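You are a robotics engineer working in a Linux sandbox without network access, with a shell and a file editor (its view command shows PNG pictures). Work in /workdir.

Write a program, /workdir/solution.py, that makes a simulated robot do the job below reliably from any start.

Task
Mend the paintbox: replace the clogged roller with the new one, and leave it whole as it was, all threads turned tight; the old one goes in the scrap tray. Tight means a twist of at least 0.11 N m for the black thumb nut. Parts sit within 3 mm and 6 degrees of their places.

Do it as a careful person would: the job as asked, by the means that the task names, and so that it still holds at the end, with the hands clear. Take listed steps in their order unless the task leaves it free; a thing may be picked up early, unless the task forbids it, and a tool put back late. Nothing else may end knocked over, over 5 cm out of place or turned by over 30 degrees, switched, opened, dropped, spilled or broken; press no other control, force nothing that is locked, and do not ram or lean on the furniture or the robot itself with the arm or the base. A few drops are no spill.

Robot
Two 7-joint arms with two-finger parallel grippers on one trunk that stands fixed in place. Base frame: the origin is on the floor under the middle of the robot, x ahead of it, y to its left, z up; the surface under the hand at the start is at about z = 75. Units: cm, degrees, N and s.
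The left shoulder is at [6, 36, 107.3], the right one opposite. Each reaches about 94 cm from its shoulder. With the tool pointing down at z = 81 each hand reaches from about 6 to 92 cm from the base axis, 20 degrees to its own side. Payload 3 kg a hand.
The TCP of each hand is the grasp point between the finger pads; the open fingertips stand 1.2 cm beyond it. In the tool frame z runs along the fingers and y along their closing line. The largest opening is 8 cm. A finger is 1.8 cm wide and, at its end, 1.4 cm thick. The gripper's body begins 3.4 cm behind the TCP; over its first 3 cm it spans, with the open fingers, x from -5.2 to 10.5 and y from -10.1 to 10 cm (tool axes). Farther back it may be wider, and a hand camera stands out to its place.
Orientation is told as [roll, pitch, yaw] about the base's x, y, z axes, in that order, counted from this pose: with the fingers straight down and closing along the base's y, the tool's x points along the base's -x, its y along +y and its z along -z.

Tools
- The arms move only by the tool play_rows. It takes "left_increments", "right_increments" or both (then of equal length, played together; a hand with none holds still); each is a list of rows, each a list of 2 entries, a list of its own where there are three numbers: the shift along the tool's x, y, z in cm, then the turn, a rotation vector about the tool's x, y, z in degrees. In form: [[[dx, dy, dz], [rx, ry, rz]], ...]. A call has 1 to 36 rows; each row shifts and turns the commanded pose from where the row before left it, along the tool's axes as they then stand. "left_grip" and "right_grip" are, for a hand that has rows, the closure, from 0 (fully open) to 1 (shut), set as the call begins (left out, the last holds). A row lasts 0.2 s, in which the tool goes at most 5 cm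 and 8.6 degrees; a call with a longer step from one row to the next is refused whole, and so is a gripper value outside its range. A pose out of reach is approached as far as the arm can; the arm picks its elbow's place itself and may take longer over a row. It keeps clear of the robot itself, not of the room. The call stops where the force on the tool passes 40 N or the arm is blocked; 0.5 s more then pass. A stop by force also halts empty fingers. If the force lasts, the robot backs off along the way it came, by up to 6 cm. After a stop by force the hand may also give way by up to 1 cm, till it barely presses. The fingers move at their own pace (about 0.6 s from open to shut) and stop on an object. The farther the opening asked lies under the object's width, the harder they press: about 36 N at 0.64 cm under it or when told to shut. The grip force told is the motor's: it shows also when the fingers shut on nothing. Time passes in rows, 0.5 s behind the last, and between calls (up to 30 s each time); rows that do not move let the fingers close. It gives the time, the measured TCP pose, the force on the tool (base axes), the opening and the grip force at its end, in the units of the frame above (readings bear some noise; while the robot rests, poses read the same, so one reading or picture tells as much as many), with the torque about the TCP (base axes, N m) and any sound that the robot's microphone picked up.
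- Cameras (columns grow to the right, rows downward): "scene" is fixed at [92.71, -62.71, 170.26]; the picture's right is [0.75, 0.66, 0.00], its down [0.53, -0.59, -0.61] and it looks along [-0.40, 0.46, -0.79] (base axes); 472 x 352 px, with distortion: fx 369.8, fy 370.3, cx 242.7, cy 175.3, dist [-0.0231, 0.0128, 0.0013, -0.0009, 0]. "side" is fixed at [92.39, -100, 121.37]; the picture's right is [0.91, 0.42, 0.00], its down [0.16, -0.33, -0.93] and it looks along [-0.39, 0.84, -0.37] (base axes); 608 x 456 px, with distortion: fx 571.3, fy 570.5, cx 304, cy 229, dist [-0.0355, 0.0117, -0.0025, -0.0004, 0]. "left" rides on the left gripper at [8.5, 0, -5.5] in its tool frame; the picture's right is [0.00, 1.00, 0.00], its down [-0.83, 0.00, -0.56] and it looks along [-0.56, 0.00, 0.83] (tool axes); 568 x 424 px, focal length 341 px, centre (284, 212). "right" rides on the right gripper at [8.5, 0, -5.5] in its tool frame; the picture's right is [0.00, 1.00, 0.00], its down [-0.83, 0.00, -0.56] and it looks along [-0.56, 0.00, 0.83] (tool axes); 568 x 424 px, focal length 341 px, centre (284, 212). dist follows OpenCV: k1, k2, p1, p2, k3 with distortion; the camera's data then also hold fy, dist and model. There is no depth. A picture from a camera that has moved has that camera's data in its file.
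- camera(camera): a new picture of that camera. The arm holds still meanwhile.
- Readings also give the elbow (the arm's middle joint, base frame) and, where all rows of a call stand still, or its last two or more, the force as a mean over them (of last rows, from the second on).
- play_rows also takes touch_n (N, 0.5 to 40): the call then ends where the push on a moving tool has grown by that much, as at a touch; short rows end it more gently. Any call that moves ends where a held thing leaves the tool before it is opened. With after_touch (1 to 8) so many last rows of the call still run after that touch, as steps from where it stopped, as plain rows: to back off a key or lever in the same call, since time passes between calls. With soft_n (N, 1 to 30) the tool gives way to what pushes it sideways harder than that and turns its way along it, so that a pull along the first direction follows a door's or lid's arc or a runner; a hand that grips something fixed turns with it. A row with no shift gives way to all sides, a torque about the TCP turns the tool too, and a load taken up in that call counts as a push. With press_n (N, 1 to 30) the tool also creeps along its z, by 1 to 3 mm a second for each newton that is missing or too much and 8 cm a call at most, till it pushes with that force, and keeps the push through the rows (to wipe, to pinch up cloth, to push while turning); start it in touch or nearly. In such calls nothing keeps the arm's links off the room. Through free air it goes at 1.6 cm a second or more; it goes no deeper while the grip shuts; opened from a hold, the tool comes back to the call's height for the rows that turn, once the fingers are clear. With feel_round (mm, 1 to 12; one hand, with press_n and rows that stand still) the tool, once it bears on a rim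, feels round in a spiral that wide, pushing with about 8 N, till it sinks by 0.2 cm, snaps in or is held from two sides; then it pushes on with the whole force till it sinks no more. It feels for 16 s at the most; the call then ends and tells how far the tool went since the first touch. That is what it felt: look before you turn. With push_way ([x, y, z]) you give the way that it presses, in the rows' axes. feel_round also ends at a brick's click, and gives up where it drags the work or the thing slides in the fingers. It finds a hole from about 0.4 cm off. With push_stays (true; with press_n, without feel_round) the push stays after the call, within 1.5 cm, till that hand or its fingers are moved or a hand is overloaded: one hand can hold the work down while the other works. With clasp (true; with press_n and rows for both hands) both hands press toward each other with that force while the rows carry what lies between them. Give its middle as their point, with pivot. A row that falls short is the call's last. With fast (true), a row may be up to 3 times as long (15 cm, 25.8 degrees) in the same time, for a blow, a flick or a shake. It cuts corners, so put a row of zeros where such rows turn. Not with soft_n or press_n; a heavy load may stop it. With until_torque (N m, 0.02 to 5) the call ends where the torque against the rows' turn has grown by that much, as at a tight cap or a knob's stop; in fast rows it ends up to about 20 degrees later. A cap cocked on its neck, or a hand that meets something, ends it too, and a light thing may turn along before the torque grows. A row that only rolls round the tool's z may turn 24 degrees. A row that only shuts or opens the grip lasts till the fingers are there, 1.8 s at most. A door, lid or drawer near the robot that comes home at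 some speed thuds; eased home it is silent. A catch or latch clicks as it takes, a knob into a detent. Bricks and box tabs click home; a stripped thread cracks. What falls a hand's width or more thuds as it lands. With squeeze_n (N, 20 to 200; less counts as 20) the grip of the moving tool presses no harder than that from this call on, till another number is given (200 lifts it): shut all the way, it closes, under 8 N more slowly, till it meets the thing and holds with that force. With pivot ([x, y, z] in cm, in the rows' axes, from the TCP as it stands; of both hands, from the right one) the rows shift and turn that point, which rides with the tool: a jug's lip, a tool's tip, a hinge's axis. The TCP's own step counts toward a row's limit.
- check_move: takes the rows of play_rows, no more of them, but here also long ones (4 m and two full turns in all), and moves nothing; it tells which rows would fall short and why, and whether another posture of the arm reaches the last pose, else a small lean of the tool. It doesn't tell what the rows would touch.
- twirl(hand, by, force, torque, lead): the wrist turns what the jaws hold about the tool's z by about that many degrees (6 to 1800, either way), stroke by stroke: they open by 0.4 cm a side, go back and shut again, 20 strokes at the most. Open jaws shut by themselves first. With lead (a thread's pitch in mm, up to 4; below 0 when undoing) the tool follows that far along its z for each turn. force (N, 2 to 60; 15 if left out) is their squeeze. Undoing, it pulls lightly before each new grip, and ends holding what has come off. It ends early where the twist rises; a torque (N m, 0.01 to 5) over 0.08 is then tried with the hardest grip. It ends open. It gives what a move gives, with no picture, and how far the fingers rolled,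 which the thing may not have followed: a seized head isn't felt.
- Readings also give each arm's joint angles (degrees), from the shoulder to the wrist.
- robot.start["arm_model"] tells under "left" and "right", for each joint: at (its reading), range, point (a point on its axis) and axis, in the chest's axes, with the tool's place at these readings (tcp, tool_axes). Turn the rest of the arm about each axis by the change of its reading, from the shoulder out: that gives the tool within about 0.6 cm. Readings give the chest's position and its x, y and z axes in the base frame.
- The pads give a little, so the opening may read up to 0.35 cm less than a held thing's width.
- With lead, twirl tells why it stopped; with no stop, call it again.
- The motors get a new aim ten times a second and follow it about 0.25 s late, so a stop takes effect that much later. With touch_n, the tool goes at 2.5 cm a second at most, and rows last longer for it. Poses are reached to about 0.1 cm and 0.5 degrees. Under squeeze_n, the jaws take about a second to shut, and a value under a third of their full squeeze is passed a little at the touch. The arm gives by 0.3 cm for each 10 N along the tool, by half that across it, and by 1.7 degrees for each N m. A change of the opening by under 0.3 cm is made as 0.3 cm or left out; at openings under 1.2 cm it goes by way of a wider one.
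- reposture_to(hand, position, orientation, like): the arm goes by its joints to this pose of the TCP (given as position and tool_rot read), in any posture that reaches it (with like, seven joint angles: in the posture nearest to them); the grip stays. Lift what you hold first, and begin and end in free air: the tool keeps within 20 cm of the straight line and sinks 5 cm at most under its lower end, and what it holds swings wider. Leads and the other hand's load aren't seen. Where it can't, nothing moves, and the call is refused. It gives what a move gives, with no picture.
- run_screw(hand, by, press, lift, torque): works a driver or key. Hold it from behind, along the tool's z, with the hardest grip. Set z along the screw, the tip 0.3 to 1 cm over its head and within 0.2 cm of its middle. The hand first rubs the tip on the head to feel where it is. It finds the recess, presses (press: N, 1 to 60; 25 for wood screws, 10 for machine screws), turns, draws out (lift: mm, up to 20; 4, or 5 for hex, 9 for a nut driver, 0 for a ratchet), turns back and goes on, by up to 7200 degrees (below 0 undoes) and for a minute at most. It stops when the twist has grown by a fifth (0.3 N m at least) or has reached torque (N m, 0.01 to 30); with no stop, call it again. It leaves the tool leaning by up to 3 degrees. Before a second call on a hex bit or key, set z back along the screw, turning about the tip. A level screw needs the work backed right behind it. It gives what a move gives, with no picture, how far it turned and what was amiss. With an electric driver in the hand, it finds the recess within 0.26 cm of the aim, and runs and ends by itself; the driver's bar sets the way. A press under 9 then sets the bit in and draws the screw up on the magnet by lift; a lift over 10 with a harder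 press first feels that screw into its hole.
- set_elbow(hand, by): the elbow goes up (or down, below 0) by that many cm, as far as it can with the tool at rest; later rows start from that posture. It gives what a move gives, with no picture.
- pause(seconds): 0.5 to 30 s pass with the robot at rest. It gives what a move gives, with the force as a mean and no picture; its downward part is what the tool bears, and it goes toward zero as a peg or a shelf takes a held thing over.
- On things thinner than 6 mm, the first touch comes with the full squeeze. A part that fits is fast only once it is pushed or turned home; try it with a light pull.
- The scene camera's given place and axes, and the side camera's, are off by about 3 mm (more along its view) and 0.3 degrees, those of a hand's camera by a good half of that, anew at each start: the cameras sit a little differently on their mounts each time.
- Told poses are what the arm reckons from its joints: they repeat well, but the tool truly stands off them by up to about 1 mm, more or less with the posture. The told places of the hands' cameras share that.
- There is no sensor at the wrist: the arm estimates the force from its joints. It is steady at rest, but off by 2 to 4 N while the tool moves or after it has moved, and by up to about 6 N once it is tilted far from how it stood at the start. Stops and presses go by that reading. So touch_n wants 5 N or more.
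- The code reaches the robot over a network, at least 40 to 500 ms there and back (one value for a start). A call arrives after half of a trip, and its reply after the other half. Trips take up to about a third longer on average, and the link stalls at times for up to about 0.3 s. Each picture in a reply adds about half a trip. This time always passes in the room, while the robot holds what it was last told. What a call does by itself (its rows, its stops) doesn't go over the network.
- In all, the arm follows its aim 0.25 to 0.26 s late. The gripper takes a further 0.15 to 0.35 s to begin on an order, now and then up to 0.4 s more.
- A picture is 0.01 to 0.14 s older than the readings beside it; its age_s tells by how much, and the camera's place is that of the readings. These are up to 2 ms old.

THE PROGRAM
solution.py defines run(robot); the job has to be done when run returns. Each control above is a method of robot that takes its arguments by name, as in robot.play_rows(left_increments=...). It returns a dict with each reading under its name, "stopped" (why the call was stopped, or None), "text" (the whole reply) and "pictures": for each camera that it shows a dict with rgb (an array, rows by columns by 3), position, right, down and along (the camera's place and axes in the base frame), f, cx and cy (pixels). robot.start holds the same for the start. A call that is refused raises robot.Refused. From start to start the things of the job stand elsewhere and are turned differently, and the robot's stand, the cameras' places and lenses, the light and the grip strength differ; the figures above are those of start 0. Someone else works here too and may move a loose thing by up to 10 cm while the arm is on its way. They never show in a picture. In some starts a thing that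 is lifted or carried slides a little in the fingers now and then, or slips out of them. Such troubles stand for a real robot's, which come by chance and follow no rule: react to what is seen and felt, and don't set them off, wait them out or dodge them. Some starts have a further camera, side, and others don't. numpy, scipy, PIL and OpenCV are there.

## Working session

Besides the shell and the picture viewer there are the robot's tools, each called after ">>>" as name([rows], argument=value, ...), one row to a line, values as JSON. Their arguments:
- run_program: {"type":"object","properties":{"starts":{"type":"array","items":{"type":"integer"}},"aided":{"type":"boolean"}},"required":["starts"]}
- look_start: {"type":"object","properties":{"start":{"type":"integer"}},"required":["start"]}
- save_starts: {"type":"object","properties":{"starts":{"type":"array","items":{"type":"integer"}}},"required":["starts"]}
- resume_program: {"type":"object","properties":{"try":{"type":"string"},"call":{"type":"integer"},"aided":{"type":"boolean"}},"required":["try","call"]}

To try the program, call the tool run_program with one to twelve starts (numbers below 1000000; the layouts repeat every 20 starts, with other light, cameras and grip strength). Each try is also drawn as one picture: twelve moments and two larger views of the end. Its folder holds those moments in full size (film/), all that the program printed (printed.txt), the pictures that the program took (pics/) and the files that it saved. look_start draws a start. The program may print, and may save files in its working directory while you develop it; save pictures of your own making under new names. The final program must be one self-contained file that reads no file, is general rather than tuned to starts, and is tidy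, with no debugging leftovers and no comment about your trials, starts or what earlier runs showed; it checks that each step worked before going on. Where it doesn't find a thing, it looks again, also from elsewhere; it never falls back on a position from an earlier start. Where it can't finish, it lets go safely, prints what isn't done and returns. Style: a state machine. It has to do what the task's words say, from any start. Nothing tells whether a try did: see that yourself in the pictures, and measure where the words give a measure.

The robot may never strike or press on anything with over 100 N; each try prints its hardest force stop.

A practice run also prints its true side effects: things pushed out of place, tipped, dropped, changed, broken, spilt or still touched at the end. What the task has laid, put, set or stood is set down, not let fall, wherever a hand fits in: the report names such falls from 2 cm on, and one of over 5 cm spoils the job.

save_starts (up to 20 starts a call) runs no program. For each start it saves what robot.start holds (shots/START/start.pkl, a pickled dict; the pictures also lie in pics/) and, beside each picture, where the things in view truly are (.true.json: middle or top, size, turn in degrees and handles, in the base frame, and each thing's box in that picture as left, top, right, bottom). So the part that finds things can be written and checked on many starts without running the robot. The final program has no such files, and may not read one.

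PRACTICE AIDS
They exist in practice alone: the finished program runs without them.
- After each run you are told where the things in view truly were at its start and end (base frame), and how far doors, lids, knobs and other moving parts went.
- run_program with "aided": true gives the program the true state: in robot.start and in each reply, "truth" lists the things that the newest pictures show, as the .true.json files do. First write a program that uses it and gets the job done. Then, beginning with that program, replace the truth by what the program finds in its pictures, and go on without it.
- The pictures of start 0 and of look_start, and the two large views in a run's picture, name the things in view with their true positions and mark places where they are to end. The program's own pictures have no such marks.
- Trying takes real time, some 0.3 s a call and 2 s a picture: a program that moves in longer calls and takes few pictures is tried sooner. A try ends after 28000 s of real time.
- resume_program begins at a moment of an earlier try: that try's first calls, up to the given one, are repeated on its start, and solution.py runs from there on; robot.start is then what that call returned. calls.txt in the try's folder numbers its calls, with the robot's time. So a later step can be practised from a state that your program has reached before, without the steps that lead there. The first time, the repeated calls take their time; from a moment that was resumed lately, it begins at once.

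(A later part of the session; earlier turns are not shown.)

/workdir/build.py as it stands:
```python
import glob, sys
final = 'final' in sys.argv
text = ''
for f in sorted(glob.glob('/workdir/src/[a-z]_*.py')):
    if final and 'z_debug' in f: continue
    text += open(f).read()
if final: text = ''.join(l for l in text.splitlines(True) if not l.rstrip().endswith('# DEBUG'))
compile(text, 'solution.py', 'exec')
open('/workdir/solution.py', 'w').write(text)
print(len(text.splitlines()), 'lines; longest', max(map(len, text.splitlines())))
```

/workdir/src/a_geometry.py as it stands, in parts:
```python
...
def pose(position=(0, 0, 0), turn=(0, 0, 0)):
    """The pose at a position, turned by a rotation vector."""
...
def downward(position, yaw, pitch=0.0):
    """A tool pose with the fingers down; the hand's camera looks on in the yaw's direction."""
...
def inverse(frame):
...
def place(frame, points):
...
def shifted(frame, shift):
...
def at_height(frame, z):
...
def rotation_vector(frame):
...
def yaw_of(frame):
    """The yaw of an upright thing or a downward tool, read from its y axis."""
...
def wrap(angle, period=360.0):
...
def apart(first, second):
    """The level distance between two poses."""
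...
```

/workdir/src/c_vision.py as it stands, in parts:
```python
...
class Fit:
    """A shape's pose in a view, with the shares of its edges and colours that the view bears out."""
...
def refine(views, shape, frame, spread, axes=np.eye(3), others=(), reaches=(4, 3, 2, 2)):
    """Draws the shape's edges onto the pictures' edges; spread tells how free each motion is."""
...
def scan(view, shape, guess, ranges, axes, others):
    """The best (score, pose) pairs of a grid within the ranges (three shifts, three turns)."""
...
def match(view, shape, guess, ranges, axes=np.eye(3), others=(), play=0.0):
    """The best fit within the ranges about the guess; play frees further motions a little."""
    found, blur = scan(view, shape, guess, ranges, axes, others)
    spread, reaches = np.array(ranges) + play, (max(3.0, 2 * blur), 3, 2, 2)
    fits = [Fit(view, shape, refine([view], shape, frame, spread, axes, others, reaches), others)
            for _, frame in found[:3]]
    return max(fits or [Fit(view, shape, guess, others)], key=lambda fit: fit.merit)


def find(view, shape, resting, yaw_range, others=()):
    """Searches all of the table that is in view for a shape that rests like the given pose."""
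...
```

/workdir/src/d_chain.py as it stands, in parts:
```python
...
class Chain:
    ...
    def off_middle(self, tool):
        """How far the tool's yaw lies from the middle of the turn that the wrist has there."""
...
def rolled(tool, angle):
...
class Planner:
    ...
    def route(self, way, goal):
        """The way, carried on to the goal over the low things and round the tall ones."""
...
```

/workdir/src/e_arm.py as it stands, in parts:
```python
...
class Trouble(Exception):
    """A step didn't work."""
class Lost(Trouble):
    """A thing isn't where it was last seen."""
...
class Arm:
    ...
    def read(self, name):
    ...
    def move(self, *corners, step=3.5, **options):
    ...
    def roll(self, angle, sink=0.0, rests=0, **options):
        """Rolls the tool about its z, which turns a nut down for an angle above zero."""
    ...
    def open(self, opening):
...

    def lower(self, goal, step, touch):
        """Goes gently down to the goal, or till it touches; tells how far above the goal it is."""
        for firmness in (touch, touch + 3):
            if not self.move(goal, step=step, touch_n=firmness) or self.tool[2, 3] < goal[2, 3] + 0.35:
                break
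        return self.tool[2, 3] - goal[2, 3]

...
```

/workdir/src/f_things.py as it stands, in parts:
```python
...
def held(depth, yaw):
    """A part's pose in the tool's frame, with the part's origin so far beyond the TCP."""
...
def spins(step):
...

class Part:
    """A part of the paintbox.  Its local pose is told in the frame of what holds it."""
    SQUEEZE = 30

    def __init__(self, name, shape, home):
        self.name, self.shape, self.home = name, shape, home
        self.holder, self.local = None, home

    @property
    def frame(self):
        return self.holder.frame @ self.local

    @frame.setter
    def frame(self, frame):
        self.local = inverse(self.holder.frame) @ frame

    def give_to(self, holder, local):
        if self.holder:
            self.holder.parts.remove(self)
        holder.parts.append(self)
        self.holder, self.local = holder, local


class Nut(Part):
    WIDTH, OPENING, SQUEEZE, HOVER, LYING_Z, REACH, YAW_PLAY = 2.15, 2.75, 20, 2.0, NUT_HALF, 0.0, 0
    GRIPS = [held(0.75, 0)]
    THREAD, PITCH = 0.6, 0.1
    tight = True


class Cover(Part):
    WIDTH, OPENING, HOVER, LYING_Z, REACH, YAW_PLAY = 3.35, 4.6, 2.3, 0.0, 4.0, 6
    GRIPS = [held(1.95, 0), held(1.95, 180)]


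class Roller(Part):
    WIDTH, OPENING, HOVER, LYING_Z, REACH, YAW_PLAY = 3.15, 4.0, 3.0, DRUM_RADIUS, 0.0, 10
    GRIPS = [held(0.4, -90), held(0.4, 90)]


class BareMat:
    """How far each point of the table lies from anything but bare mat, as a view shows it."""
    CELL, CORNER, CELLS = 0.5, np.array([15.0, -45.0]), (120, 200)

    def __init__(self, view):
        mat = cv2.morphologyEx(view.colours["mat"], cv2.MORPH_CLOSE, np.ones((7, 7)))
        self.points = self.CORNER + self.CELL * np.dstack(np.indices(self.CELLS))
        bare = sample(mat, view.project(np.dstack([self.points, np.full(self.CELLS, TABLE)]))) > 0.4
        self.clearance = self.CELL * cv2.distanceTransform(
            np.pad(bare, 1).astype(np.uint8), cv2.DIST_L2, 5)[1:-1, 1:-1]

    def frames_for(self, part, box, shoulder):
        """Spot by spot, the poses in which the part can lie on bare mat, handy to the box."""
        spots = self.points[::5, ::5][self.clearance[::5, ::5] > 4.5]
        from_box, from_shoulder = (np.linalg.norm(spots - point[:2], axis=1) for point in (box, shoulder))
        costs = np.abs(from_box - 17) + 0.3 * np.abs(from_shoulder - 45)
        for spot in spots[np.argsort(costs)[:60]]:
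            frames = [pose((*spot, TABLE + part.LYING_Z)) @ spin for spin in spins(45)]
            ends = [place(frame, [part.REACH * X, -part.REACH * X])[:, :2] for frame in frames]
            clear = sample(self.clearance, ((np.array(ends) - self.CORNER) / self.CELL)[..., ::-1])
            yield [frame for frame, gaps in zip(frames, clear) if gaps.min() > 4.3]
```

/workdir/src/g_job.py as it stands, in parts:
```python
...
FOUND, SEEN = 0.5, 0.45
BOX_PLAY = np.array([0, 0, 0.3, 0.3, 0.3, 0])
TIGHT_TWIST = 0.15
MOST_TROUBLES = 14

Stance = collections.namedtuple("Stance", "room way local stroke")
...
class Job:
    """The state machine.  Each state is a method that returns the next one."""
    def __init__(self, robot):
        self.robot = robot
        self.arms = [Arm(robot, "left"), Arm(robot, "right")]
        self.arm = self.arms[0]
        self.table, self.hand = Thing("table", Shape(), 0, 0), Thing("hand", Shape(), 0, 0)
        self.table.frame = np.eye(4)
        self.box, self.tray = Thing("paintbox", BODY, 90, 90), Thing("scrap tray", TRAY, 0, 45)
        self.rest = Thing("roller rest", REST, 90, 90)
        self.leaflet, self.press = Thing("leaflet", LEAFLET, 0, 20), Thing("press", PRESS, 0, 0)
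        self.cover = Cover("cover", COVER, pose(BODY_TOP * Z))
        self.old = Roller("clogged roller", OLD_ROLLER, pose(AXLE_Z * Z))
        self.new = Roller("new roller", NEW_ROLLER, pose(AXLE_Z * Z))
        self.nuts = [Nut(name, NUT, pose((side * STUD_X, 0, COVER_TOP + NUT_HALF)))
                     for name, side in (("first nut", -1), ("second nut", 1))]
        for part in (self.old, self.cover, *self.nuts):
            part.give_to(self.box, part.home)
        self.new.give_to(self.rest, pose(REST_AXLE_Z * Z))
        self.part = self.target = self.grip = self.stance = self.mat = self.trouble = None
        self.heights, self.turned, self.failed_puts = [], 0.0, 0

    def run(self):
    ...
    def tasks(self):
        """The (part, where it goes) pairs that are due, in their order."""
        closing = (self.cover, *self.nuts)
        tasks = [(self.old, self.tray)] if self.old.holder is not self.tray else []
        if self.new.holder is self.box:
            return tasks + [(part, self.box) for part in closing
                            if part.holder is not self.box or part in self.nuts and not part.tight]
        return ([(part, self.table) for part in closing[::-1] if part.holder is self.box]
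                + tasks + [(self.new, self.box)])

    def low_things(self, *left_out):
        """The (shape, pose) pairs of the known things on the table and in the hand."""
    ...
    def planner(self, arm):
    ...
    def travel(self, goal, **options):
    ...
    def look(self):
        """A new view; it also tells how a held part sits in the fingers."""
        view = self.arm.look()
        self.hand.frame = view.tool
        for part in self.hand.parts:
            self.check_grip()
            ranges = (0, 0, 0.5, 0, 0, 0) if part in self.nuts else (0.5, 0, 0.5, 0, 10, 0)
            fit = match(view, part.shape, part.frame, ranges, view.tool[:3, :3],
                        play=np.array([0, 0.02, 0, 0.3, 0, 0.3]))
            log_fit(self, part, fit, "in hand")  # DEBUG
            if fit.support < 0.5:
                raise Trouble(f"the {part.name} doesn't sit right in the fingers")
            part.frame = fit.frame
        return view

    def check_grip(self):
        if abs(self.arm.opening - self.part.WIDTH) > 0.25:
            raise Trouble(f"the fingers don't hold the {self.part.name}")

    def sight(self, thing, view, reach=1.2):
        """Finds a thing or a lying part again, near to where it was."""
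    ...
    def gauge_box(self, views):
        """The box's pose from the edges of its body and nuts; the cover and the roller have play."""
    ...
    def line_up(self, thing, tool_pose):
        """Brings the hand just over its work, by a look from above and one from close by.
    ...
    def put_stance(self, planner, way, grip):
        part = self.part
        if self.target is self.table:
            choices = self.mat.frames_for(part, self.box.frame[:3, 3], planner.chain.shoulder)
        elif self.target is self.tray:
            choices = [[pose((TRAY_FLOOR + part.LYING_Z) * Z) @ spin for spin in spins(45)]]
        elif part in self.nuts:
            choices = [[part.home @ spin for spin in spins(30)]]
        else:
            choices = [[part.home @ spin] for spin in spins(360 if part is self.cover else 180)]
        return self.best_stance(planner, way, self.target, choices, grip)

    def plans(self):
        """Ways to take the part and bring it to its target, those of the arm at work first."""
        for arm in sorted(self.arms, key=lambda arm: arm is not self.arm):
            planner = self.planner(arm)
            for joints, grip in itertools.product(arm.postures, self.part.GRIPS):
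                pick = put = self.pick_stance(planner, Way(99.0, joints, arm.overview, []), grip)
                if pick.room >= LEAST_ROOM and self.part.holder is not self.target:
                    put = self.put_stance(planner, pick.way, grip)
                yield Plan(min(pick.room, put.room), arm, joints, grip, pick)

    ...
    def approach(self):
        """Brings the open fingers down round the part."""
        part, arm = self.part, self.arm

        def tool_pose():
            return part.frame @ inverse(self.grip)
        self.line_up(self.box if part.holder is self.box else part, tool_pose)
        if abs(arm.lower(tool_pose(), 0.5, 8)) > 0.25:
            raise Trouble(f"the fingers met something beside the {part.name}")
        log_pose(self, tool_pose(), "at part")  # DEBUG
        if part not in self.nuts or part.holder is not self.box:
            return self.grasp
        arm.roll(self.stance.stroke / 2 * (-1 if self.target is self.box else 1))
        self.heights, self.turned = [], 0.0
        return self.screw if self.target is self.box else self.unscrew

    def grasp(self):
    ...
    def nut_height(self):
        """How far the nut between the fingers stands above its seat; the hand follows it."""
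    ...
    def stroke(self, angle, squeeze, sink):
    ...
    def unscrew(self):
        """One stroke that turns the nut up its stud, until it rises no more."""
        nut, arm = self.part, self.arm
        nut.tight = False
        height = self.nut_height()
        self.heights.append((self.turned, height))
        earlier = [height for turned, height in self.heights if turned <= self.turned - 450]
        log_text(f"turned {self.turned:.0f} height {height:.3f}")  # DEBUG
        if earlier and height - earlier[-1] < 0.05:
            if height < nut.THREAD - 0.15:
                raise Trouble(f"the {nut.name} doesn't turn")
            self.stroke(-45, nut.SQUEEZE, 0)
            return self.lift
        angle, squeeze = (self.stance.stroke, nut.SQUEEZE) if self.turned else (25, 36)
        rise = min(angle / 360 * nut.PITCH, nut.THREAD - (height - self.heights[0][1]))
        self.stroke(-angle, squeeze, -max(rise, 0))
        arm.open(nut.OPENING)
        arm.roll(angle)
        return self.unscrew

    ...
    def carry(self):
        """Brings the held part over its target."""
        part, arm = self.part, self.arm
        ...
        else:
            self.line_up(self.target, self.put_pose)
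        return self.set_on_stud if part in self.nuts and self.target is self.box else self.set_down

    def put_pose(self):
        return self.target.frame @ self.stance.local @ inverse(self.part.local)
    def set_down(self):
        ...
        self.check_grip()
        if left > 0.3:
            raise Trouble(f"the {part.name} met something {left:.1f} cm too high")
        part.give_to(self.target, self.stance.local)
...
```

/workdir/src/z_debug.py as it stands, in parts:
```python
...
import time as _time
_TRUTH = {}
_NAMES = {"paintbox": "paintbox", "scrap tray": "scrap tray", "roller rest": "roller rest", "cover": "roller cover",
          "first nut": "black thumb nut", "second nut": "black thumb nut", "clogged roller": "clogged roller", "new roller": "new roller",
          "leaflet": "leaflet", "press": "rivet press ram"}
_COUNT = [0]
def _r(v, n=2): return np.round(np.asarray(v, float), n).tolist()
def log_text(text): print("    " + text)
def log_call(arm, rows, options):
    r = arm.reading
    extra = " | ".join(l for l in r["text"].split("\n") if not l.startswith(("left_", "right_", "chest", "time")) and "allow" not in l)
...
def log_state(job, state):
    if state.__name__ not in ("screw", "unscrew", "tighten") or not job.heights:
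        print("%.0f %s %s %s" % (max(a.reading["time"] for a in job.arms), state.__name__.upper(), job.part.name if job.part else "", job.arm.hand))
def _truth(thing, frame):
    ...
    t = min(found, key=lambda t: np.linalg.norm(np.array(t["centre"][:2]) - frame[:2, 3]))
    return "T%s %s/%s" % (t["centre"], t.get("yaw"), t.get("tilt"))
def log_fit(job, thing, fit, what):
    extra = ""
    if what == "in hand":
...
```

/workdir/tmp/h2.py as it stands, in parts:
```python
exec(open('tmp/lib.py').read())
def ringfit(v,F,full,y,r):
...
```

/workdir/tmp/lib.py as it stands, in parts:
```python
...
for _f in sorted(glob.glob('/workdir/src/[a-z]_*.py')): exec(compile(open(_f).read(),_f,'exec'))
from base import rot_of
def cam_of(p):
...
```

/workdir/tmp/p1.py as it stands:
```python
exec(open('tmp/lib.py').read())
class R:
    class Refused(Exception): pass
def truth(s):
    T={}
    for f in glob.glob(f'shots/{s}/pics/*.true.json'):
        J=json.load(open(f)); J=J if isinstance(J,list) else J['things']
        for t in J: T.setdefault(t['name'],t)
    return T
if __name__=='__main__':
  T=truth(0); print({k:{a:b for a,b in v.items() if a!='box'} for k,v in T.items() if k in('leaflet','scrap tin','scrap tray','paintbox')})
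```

```bash
cd /workdir; python3 - <<'E'
p='src/c_vision.py'; s=open(p).read()
s=s.replace('''    """The best fit within the ranges about the guess; play frees further motions a little."""
    found, blur = scan(view, shape, guess, ranges, axes, others)
    spread, reaches = np.array(ranges) + play, (max(3.0, 2 * blur), 3, 2, 2)
    fits = [Fit(view, shape, refine([view], shape, frame, spread, axes, others, reaches), others)
            for _, frame in found[:3]]
    return max(fits or [Fit(view, shape, guess, others)], key=lambda fit: fit.merit)
''','''    """The best fit within the ranges about the guess; play frees further motions a little.
    The fit that starts from the guess itself stands unless another is clearly better."""
    found, blur = scan(view, shape, guess, ranges, axes, others)
    spread, reaches = np.array(ranges) + play, (max(4.0, 2 * blur), 3, 3, 2, 2)
    fits = [Fit(view, shape, refine([view], shape, frame, spread, axes, others, reaches), others)
            for frame in [guess] + [frame for _, frame in found[:4]]]
    return max(fits, key=lambda fit: fit.merit + 0.04 * (fit is fits[0]))
''')
open(p,'w').write(s)

p='src/f_things.py'; s=open(p).read()
a=s.index('class Part:'); b=s.index('class BareMat')
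s=s[:a]+'''class Part:
    """A part of the paintbox.  Its local pose is told in the frame of what holds it.
    A part is astray where it has come to lie by mishap, until it is put down anew."""
    SQUEEZE = 30

    def __init__(self, name, shape, home):
        self.name, self.shape, self.home = name, shape, home
        self.holder, self.local, self.astray = None, home, False

    @property
    def frame(self):
        return self.holder.frame @ self.local

    @frame.setter
    def frame(self, frame):
        self.local = inverse(self.holder.frame) @ frame

    def give_to(self, holder, local, astray=False):
        if self.holder:
            self.holder.parts.remove(self)
        holder.parts.append(self)
        self.holder, self.local, self.astray = holder, local, astray


class Nut(Part):
    WIDTH, OPENING, SQUEEZE, HOVER, REACH, YAW_PLAY = 2.15, 2.75, 20, 2.0, 0.0, 0
    GRIPS = [held(0.75, 0)]
    LYING = [(pose(NUT_HALF * Z), 0)]
    THREAD, PITCH = 0.6, 0.1
    tight = True


class Cover(Part):
    WIDTH, OPENING, HOVER, REACH, YAW_PLAY = 3.35, 4.6, 2.3, 4.0, 6
    GRIPS = [held(1.95, 0), held(1.95, 180)]
    LYING = [(pose(), 90)]


class Roller(Part):
    WIDTH, OPENING, HOVER, REACH, YAW_PLAY = 3.15, 4.0, 3.0, 0.0, 10
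    GRIPS = [held(0.4, -90), held(0.4, 90)]
    LYING = [(pose(DRUM_RADIUS * Z), 90), (pose(1.88 * Z, 37 * X), 180)]


'''+s[b:]
s=s.replace("frames = [pose((*spot, TABLE + part.LYING_Z)) @ spin for spin in spins(45)]","frames = [pose((*spot, TABLE)) @ spin @ part.LYING[0][0] for spin in spins(45)]")
open(p,'w').write(s)

p='src/g_job.py'; s=open(p).read()
def rep(a,b):
    global s
    assert a in s, a
    s=s.replace(a,b)
rep('''TIGHT_TWIST = 0.15
MOST_TROUBLES = 14
''','''TIGHT_TWIST, FIRM_SQUEEZE, HARD_SQUEEZE = 0.11, 28, 36
SEARCH_Z = 97.0
MOST_TROUBLES = 20
''')
rep('''        self.heights, self.turned, self.failed_puts = [], 0.0, 0
''','''        self.heights, self.twists, self.turned = [], [], 0.0
        self.failed_puts, self.grip_is_known = 0, True
''')
rep('''        tasks = [(self.old, self.tray)] if self.old.holder is not self.tray else []
        if self.new.holder is self.box:
            return tasks + [(part, self.box) for part in closing
                            if part.holder is not self.box or part in self.nuts and not part.tight]
        return ([(part, self.table) for part in closing[::-1] if part.holder is self.box]
                + tasks + [(self.new, self.box)])
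''','''        strays = [(part, self.table) for part in (self.new, *closing) if part.astray]
        scrap = [(self.old, self.tray)] if self.old.holder is not self.tray else []
        if self.new.holder is self.box:
            return strays + scrap + [(part, self.box) for part in closing if part.holder is not self.box
                                     or part in self.nuts and not part.tight]
        return (strays + [(part, self.table) for part in closing[::-1] if part.holder is self.box]
                + scrap + [(self.new, self.box)])
''')
rep('''            if fit.support < 0.5:
                raise Trouble(f"the {part.name} doesn't sit right in the fingers")
            part.frame = fit.frame
        return view

    def check_grip(self):
        if abs(self.arm.opening - self.part.WIDTH) > 0.25:
            raise Trouble(f"the fingers don't hold the {self.part.name}")
''','''            self.grip_is_known = fit.support > 0.55
            if self.grip_is_known:
                part.frame = fit.frame
        return view

    @property
    def gripping(self):
        return abs(self.arm.opening - self.part.WIDTH) < 0.25

    def check_grip(self):
        if not self.gripping:
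            raise Lost(self.part)
''')
rep("choices = [[pose((TRAY_FLOOR + part.LYING_Z) * Z) @ spin for spin in spins(45)]]","choices = [[pose(TRAY_FLOOR * Z) @ spin @ part.LYING[0][0] for spin in spins(45)]]")
rep("if pick.room >= LEAST_ROOM and self.part.holder is not self.target:","if pick.room >= LEAST_ROOM and not self.part.holder is self.target is self.box:")
rep('''        self.heights, self.turned = [], 0.0
        return self.screw if self.target is self.box else self.unscrew''','''        self.heights, self.twists, self.turned = [], [], 0.0
        return self.screw if self.target is self.box else self.unscrew''')
rep("angle, squeeze = (self.stance.stroke, nut.SQUEEZE) if self.turned else (25, 36)","angle, squeeze = (self.stance.stroke, nut.SQUEEZE) if self.turned else (25, HARD_SQUEEZE)")
rep('''        part, arm = self.part, self.arm
        self.stance = self.put_stance(''','''        part, arm = self.part, self.arm
        if self.target is self.box and (self.failed_puts > 1 or not self.grip_is_known):
            self.target = self.table
        self.stance = self.put_stance(''')
rep('''            self.line_up(self.target, self.put_pose)
''','''            self.line_up(self.target, self.put_pose)
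        if self.target is self.box and not self.grip_is_known:
            raise Trouble(f"the {part.name} has slid in the fingers")
''')
rep("        if left > 0.3:\n","        if left > (0.3 if self.grip_is_known else 1.3):\n")
a=s.index("        self.heights, self.turned = [], 0.0\n        return self.screw\n")
s=s[:a]+'''        self.heights, self.twists, self.turned = [], [], 0.0
        return self.screw

    def screw(self):
        """One light stroke that runs the nut down its stud, until the fingers slip on the seated nut."""
        nut, arm = self.part, self.arm
        height = self.nut_height()
        self.heights.append((self.turned, height))
        log_text(f"turned {self.turned:.0f} height {height:.3f}")  # DEBUG
        if height < nut.SEATED and self.turned / 360 * nut.PITCH > min(nut.THREAD, self.heights[0][1]) + 0.02:
            return self.tighten
        earlier = [height for turned, height in self.heights if turned <= self.turned - 700]
        if earlier and height > max(nut.SEATED, earlier[-1] - 0.05):
            raise Trouble(f"the {nut.name} doesn't go down its stud")
        angle = self.stance.stroke
        self.stroke(angle, nut.SQUEEZE, min(angle / 360 * nut.PITCH, max(height, 0)))
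        arm.open(nut.OPENING)
        arm.roll(-angle)
        return self.screw

    def tighten(self):
        """One firm stroke, and the twist that the nut then holds against the fingers."""
        nut, arm = self.part, self.arm
        start = arm.aim
        self.stroke(46, FIRM_SQUEEZE if len(self.twists) < 3 else HARD_SQUEEZE, 0)
        loaded = arm.twist()
        arm.open(nut.OPENING)
        self.twists.append(loaded - arm.twist())
        arm.roll(wrap(yaw_of(arm.aim) - yaw_of(start)))
        height = self.nut_height()
        log_text(f"height {height:.3f} twist {self.twists[-1]:.2f} loaded {loaded:.2f}")  # DEBUG
        nut.tight = height < nut.SEATED and len(self.twists) > 1 and np.mean(self.twists[-2:]) >= TIGHT_TWIST
        if not nut.tight and len(self.twists) >= 8:
            raise Trouble(f"the {nut.name} doesn't get tight")
        return self.release if nut.tight else self.tighten

    def release(self):
        """Lets go, rises, and checks that the part lies where it should."""
        part, arm = self.part, self.arm
        arm.open(part.OPENING)
        arm.move(shifted(arm.aim, (part.HOVER + 0.7) * Z), step=0.7)
        view = self.look()
        if part.holder is not self.box:
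            self.sight(part, view)
            return self.choose
        self.sight(self.box, view, 0.5)
        self.gauge_box([view])
        if not self.seat_fit(part, self.box, part.home, view):
            raise Lost(part)
        return self.choose

    def seat_fit(self, part, holder, local, view):
        """The part's fit at this local pose in the holder, or None if it doesn't sit there."""
        seat = holder.frame @ local
        fit = match(view, part.shape, seat, (0.3, 0.3, 0.3, 0, 0, 0), others=self.low_things(part),
                    play=np.array([0, 0, 0, 2, 2, part.YAW_PLAY]))
        off = inverse(seat) @ fit.frame
        log_fit(self, part, fit, "seated")  # DEBUG
        near = np.linalg.norm(off[:3, 3]) < 0.3 and np.linalg.norm(rotation_vector(off)) < 5
        return fit if near and fit.support > SEEN and fit.colour > 0.15 else None

    # ------------------------------------------------------------ states: trouble and the end

    def recover(self):
        """Gets the hand clear of the work; what has gone from its place is then looked for."""
        part, arm = self.part, self.arm
        self.lost = self.trouble.thing if isinstance(self.trouble, Lost) else self.lost
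        if part in self.hand.parts:
            arm.play([arm.aim] * 3)
            if not self.gripping:
                self.hand.frame, self.lost = arm.tool, part
                part.give_to(self.table, part.frame, astray=True)
        if part and not self.hand.parts:
            arm.open(part.OPENING)
        arm.move(at_height(arm.aim, max(arm.aim[2, 3], CARRY_Z)), step=1)
        if self.lost:
            return self.search
        self.failed_puts += 1
        return self.carry if self.hand.parts else self.choose

    def search(self):
        """Looks for the lost thing from above its last place, then from all round it."""
        arm, lost = self.arm, self.lost
        last = lost.frame
        for shift, turn in itertools.product(((0, 0), (-14, 0), (0, 16), (0, -16), (14, 0)), (0, 90)):
            spot = downward((*(last[:2, 3] + shift), SEARCH_Z), 0)
            yaws = sorted(range(turn, 360, 180), key=lambda yaw: abs(arm.chain.off_middle(rolled(spot, -yaw))))
            way = self.planner(arm).route(arm.way, rolled(spot, -yaws[0]) @ pose(4 * X))
            if way.room > LEAST_ROOM:
                arm.move(*way.corners)
                view = self.look()
                if self.locate_part(lost, view) if isinstance(lost, Part) else self.locate(lost, view):
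                    self.lost = None
                    return self.carry if self.hand.parts else self.choose
        print(f"The {lost.name} wasn't found.")
        return self.give_up

    def locate(self, thing, view):
        """Finds a thing anywhere in the view; tells whether it is there."""
        others = self.low_things(self.box, self.tray, self.rest, *thing.parts) if self.hand.parts else ()
        fits = [match(view, thing.shape, thing.levelled, (1.2, 1.2, 0, 0, 0, 6), others=others)]
        if fits[0].merit < 0.7:
            fits += find(view, thing.shape, thing.resting, thing.yaw_range, others)[:1]
        fit = max(fits, key=lambda fit: fit.merit - 0.02 * max(apart(fit.frame, thing.frame) - 12, 0))
        log_fit(self, thing, fit, "locate")  # DEBUG
        if fit.merit < FOUND or apart(fit.frame, thing.frame) > 25:
            return False
        thing.frame = fit.frame
        if thing is self.box and abs(wrap(yaw_of(fit.frame) - yaw_of(fits[0].frame))) > 90:
            thing.frame = fit.frame @ pose(turn=180 * Z)
        return True

    def locate_part(self, part, view):
        """Finds a part in a seat, or lying on the table or in the tray; tells whether it is there."""
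        seats = [(self.rest, pose(REST_AXLE_Z * Z))] if part is self.new else []
        if part is not self.new or self.old.holder is not self.box:
            seats += [(self.box, shifted(part.home, rise * Z))
                      for rise in ((0, 0.3, 0.6) if part in self.nuts else (0,))]
        holders = [holder for holder in (self.box, self.rest, self.tray) if self.locate(holder, view)]
        for holder, local in seats:
            if holder in holders and self.seat_fit(part, holder, local, view):
                part.give_to(holder, local)
                return True
        others = self.low_things(part)
        fits = [fit for lying, yaw_range in part.LYING
                for fit in find(view, part.shape, pose(TABLE * Z) @ lying, yaw_range, others)
                if all(apart(fit.frame, nut.frame) > 1.5 for nut in self.nuts if nut is not part)]
        for fit in sorted(fits, key=lambda fit: -fit.merit)[:1]:
            log_fit(self, part, fit, "lying")  # DEBUG
            if fit.merit > FOUND:
                if np.abs(place(inverse(self.tray.frame), fit.frame[:3, 3])[:2]).max() < 6:
                    fit = match(view, part.shape, shifted(fit.frame, TRAY_FLOOR * Z), (0.6, 0.6, 0, 0, 0, 0))
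                    part.give_to(self.tray, inverse(self.tray.frame) @ fit.frame, part is not self.old)
                else:
                    part.give_to(self.table, fit.frame, part is not self.old)
                return True
        return False

    def finish(self):
        self.travel(self.arm.parked)

    def give_up(self):
        """Sets down what the hand holds, lets go and gets clear."""
        arm = self.arm
        if self.hand.parts:
            self.target = self.table
            self.stance = self.put_stance(self.planner(arm), arm.way, self.part.local)
            if self.stance.room > 0:
                arm.move(*self.planner(arm).route(arm.way, at_height(self.put_pose(), CARRY_Z)).corners)
            arm.lower(at_height(arm.aim, TABLE + 1.3), 0.3, 8)
        if self.part:
            arm.open(self.part.OPENING)
        arm.move(at_height(arm.aim, max(arm.aim[2, 3], CARRY_Z + 4)), step=1)
        return None


def run(robot):
    Job(robot).run()
'''
rep("self.part = self.target = self.grip = self.stance = self.mat = self.trouble = None","self.part = self.target = self.grip = self.stance = self.mat = self.trouble = self.lost = None")
open(p,'w').write(s)

p='src/f_things.py'; s=open(p).read()
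rep("THREAD, PITCH = 0.6, 0.1","THREAD, PITCH, SEATED = 0.6, 0.1, 0.17")
open(p,'w').write(s)
p='src/e_arm.py'; s=open(p).read()
rep('''    def lower(self, goal''','''    def twist(self):
        """The mean torque about the vertical over some small rolls; one reading is too rough."""
        readings = []
        for _ in range(8):
            self.roll(2.5)
            readings.append(self.read("ft_torque")[2])
        return np.mean(readings)

    def lower(self, goal''')
open(p,'w').write(s)
p='src/z_debug.py'; s=open(p).read()
rep('''    if state.__name__ not in ("screw", "unscrew", "tighten") or not job.heights:''','''    again, _TRUTH["state"] = _TRUTH.get("state") == state.__name__, state.__name__
    if not again:''')
rep('''    return "T%s %s/%s" % (t["centre"], t.get("yaw"), t.get("tilt"))''','''    return "T%s %s/%s" % (t["centre"], t.get("yaw"), t.get("tilt"))
def log_end(): print("\\n" * 3000)''')
open(p,'w').write(s)
E
python3 build.py
```

```text
1600 lines; longest 227
```

```bash
cd /workdir; python3 - <<'E'
p='src/z_debug.py'; s=open(p).read()
s=s.replace('\ndef log_end(): print("\\n" * 3000)','')
s=s.replace('print(','_p(')
s=s.replace('_TRUTH = {}\n','''_TRUTH = {}
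import builtins as _b
def _p(*a):
    if _TRUTH.get("offline"): return _b.print(*a)
    with open("log.txt", "a") as f: _b.print(*a, file=f)
def print(*a, **k):
    if not _TRUTH.get("offline"): _p("##", *a)
    _b.print(*a, **k)
''',1)
open(p,'w').write(s)
p='tmp/lib.py'; s=open(p).read()
s=s.replace("from base import rot_of","_TRUTH['offline']=True\nfrom base import rot_of")
open(p,'w').write(s)
E
python3 build.py; python3 tmp/p2.py | head -5
```

```text
1606 lines; longest 224
0 - P L0:2.7/270 L0:6.3/270 L0:10.4/0 L0:4.3/0 L0:5.4/0 L0:10.4/0 L0:6.3/270 L0:2.7/270
1 - P L0:3.9/270 L0:4.5/270 L0:2.8/0 L0:4.2/0 L0:5.5/0 L0:2.8/0 L0:4.5/270 L0:4.6/270
2 L P L0:3.6/270 L0:7.0/270 L0:7.6/0 L0:5.3/0^ L0:4.4/0 L0:7.6/0 L0:7.0/270 L0:2.9/270
3 L P L0:5.6/270 L0:2.5/270 L0:4.7/0 L0:4.2/0 L0:5.3/0 L0:4.7/0 L0:2.5/270 L0:5.6/270
4 L P L0:6.2/270 L0:8.5/270 L0:8.6/0 L0:5.4/0 R0:4.4/0 R0:6.9/0 R0:9.6/270 R0:6.2/270Traceback (most recent call last):
  File "/workdir/tmp/p2.py", line 32, in <module>
    J,T=setup(s); print(s,'L' if 'leaflet' in T else '-','P' if J.press.frame is not None else '-',simulate(J),flush=True)
                  ~~~~~^^^^^^^^^^^^^^^^^^^^^^^^^^^^^^^^^^^^^^^^^^^^^^^^^^^^^^^^^^^^^^^^^^^^^^^^^^^^^^^^^^^^^^^^^^^^^^^^^^^
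  File "/workdir/src/z_debug.py", line 12, in print
    _b.print(*a, **k)
    ~~~~~~~~^^^^^^^^^
BrokenPipeError: [Errno 32] Broken pipe
Exception ignored on flushing sys.stdout:
BrokenPipeError: [Errno 32] Broken pipe
```

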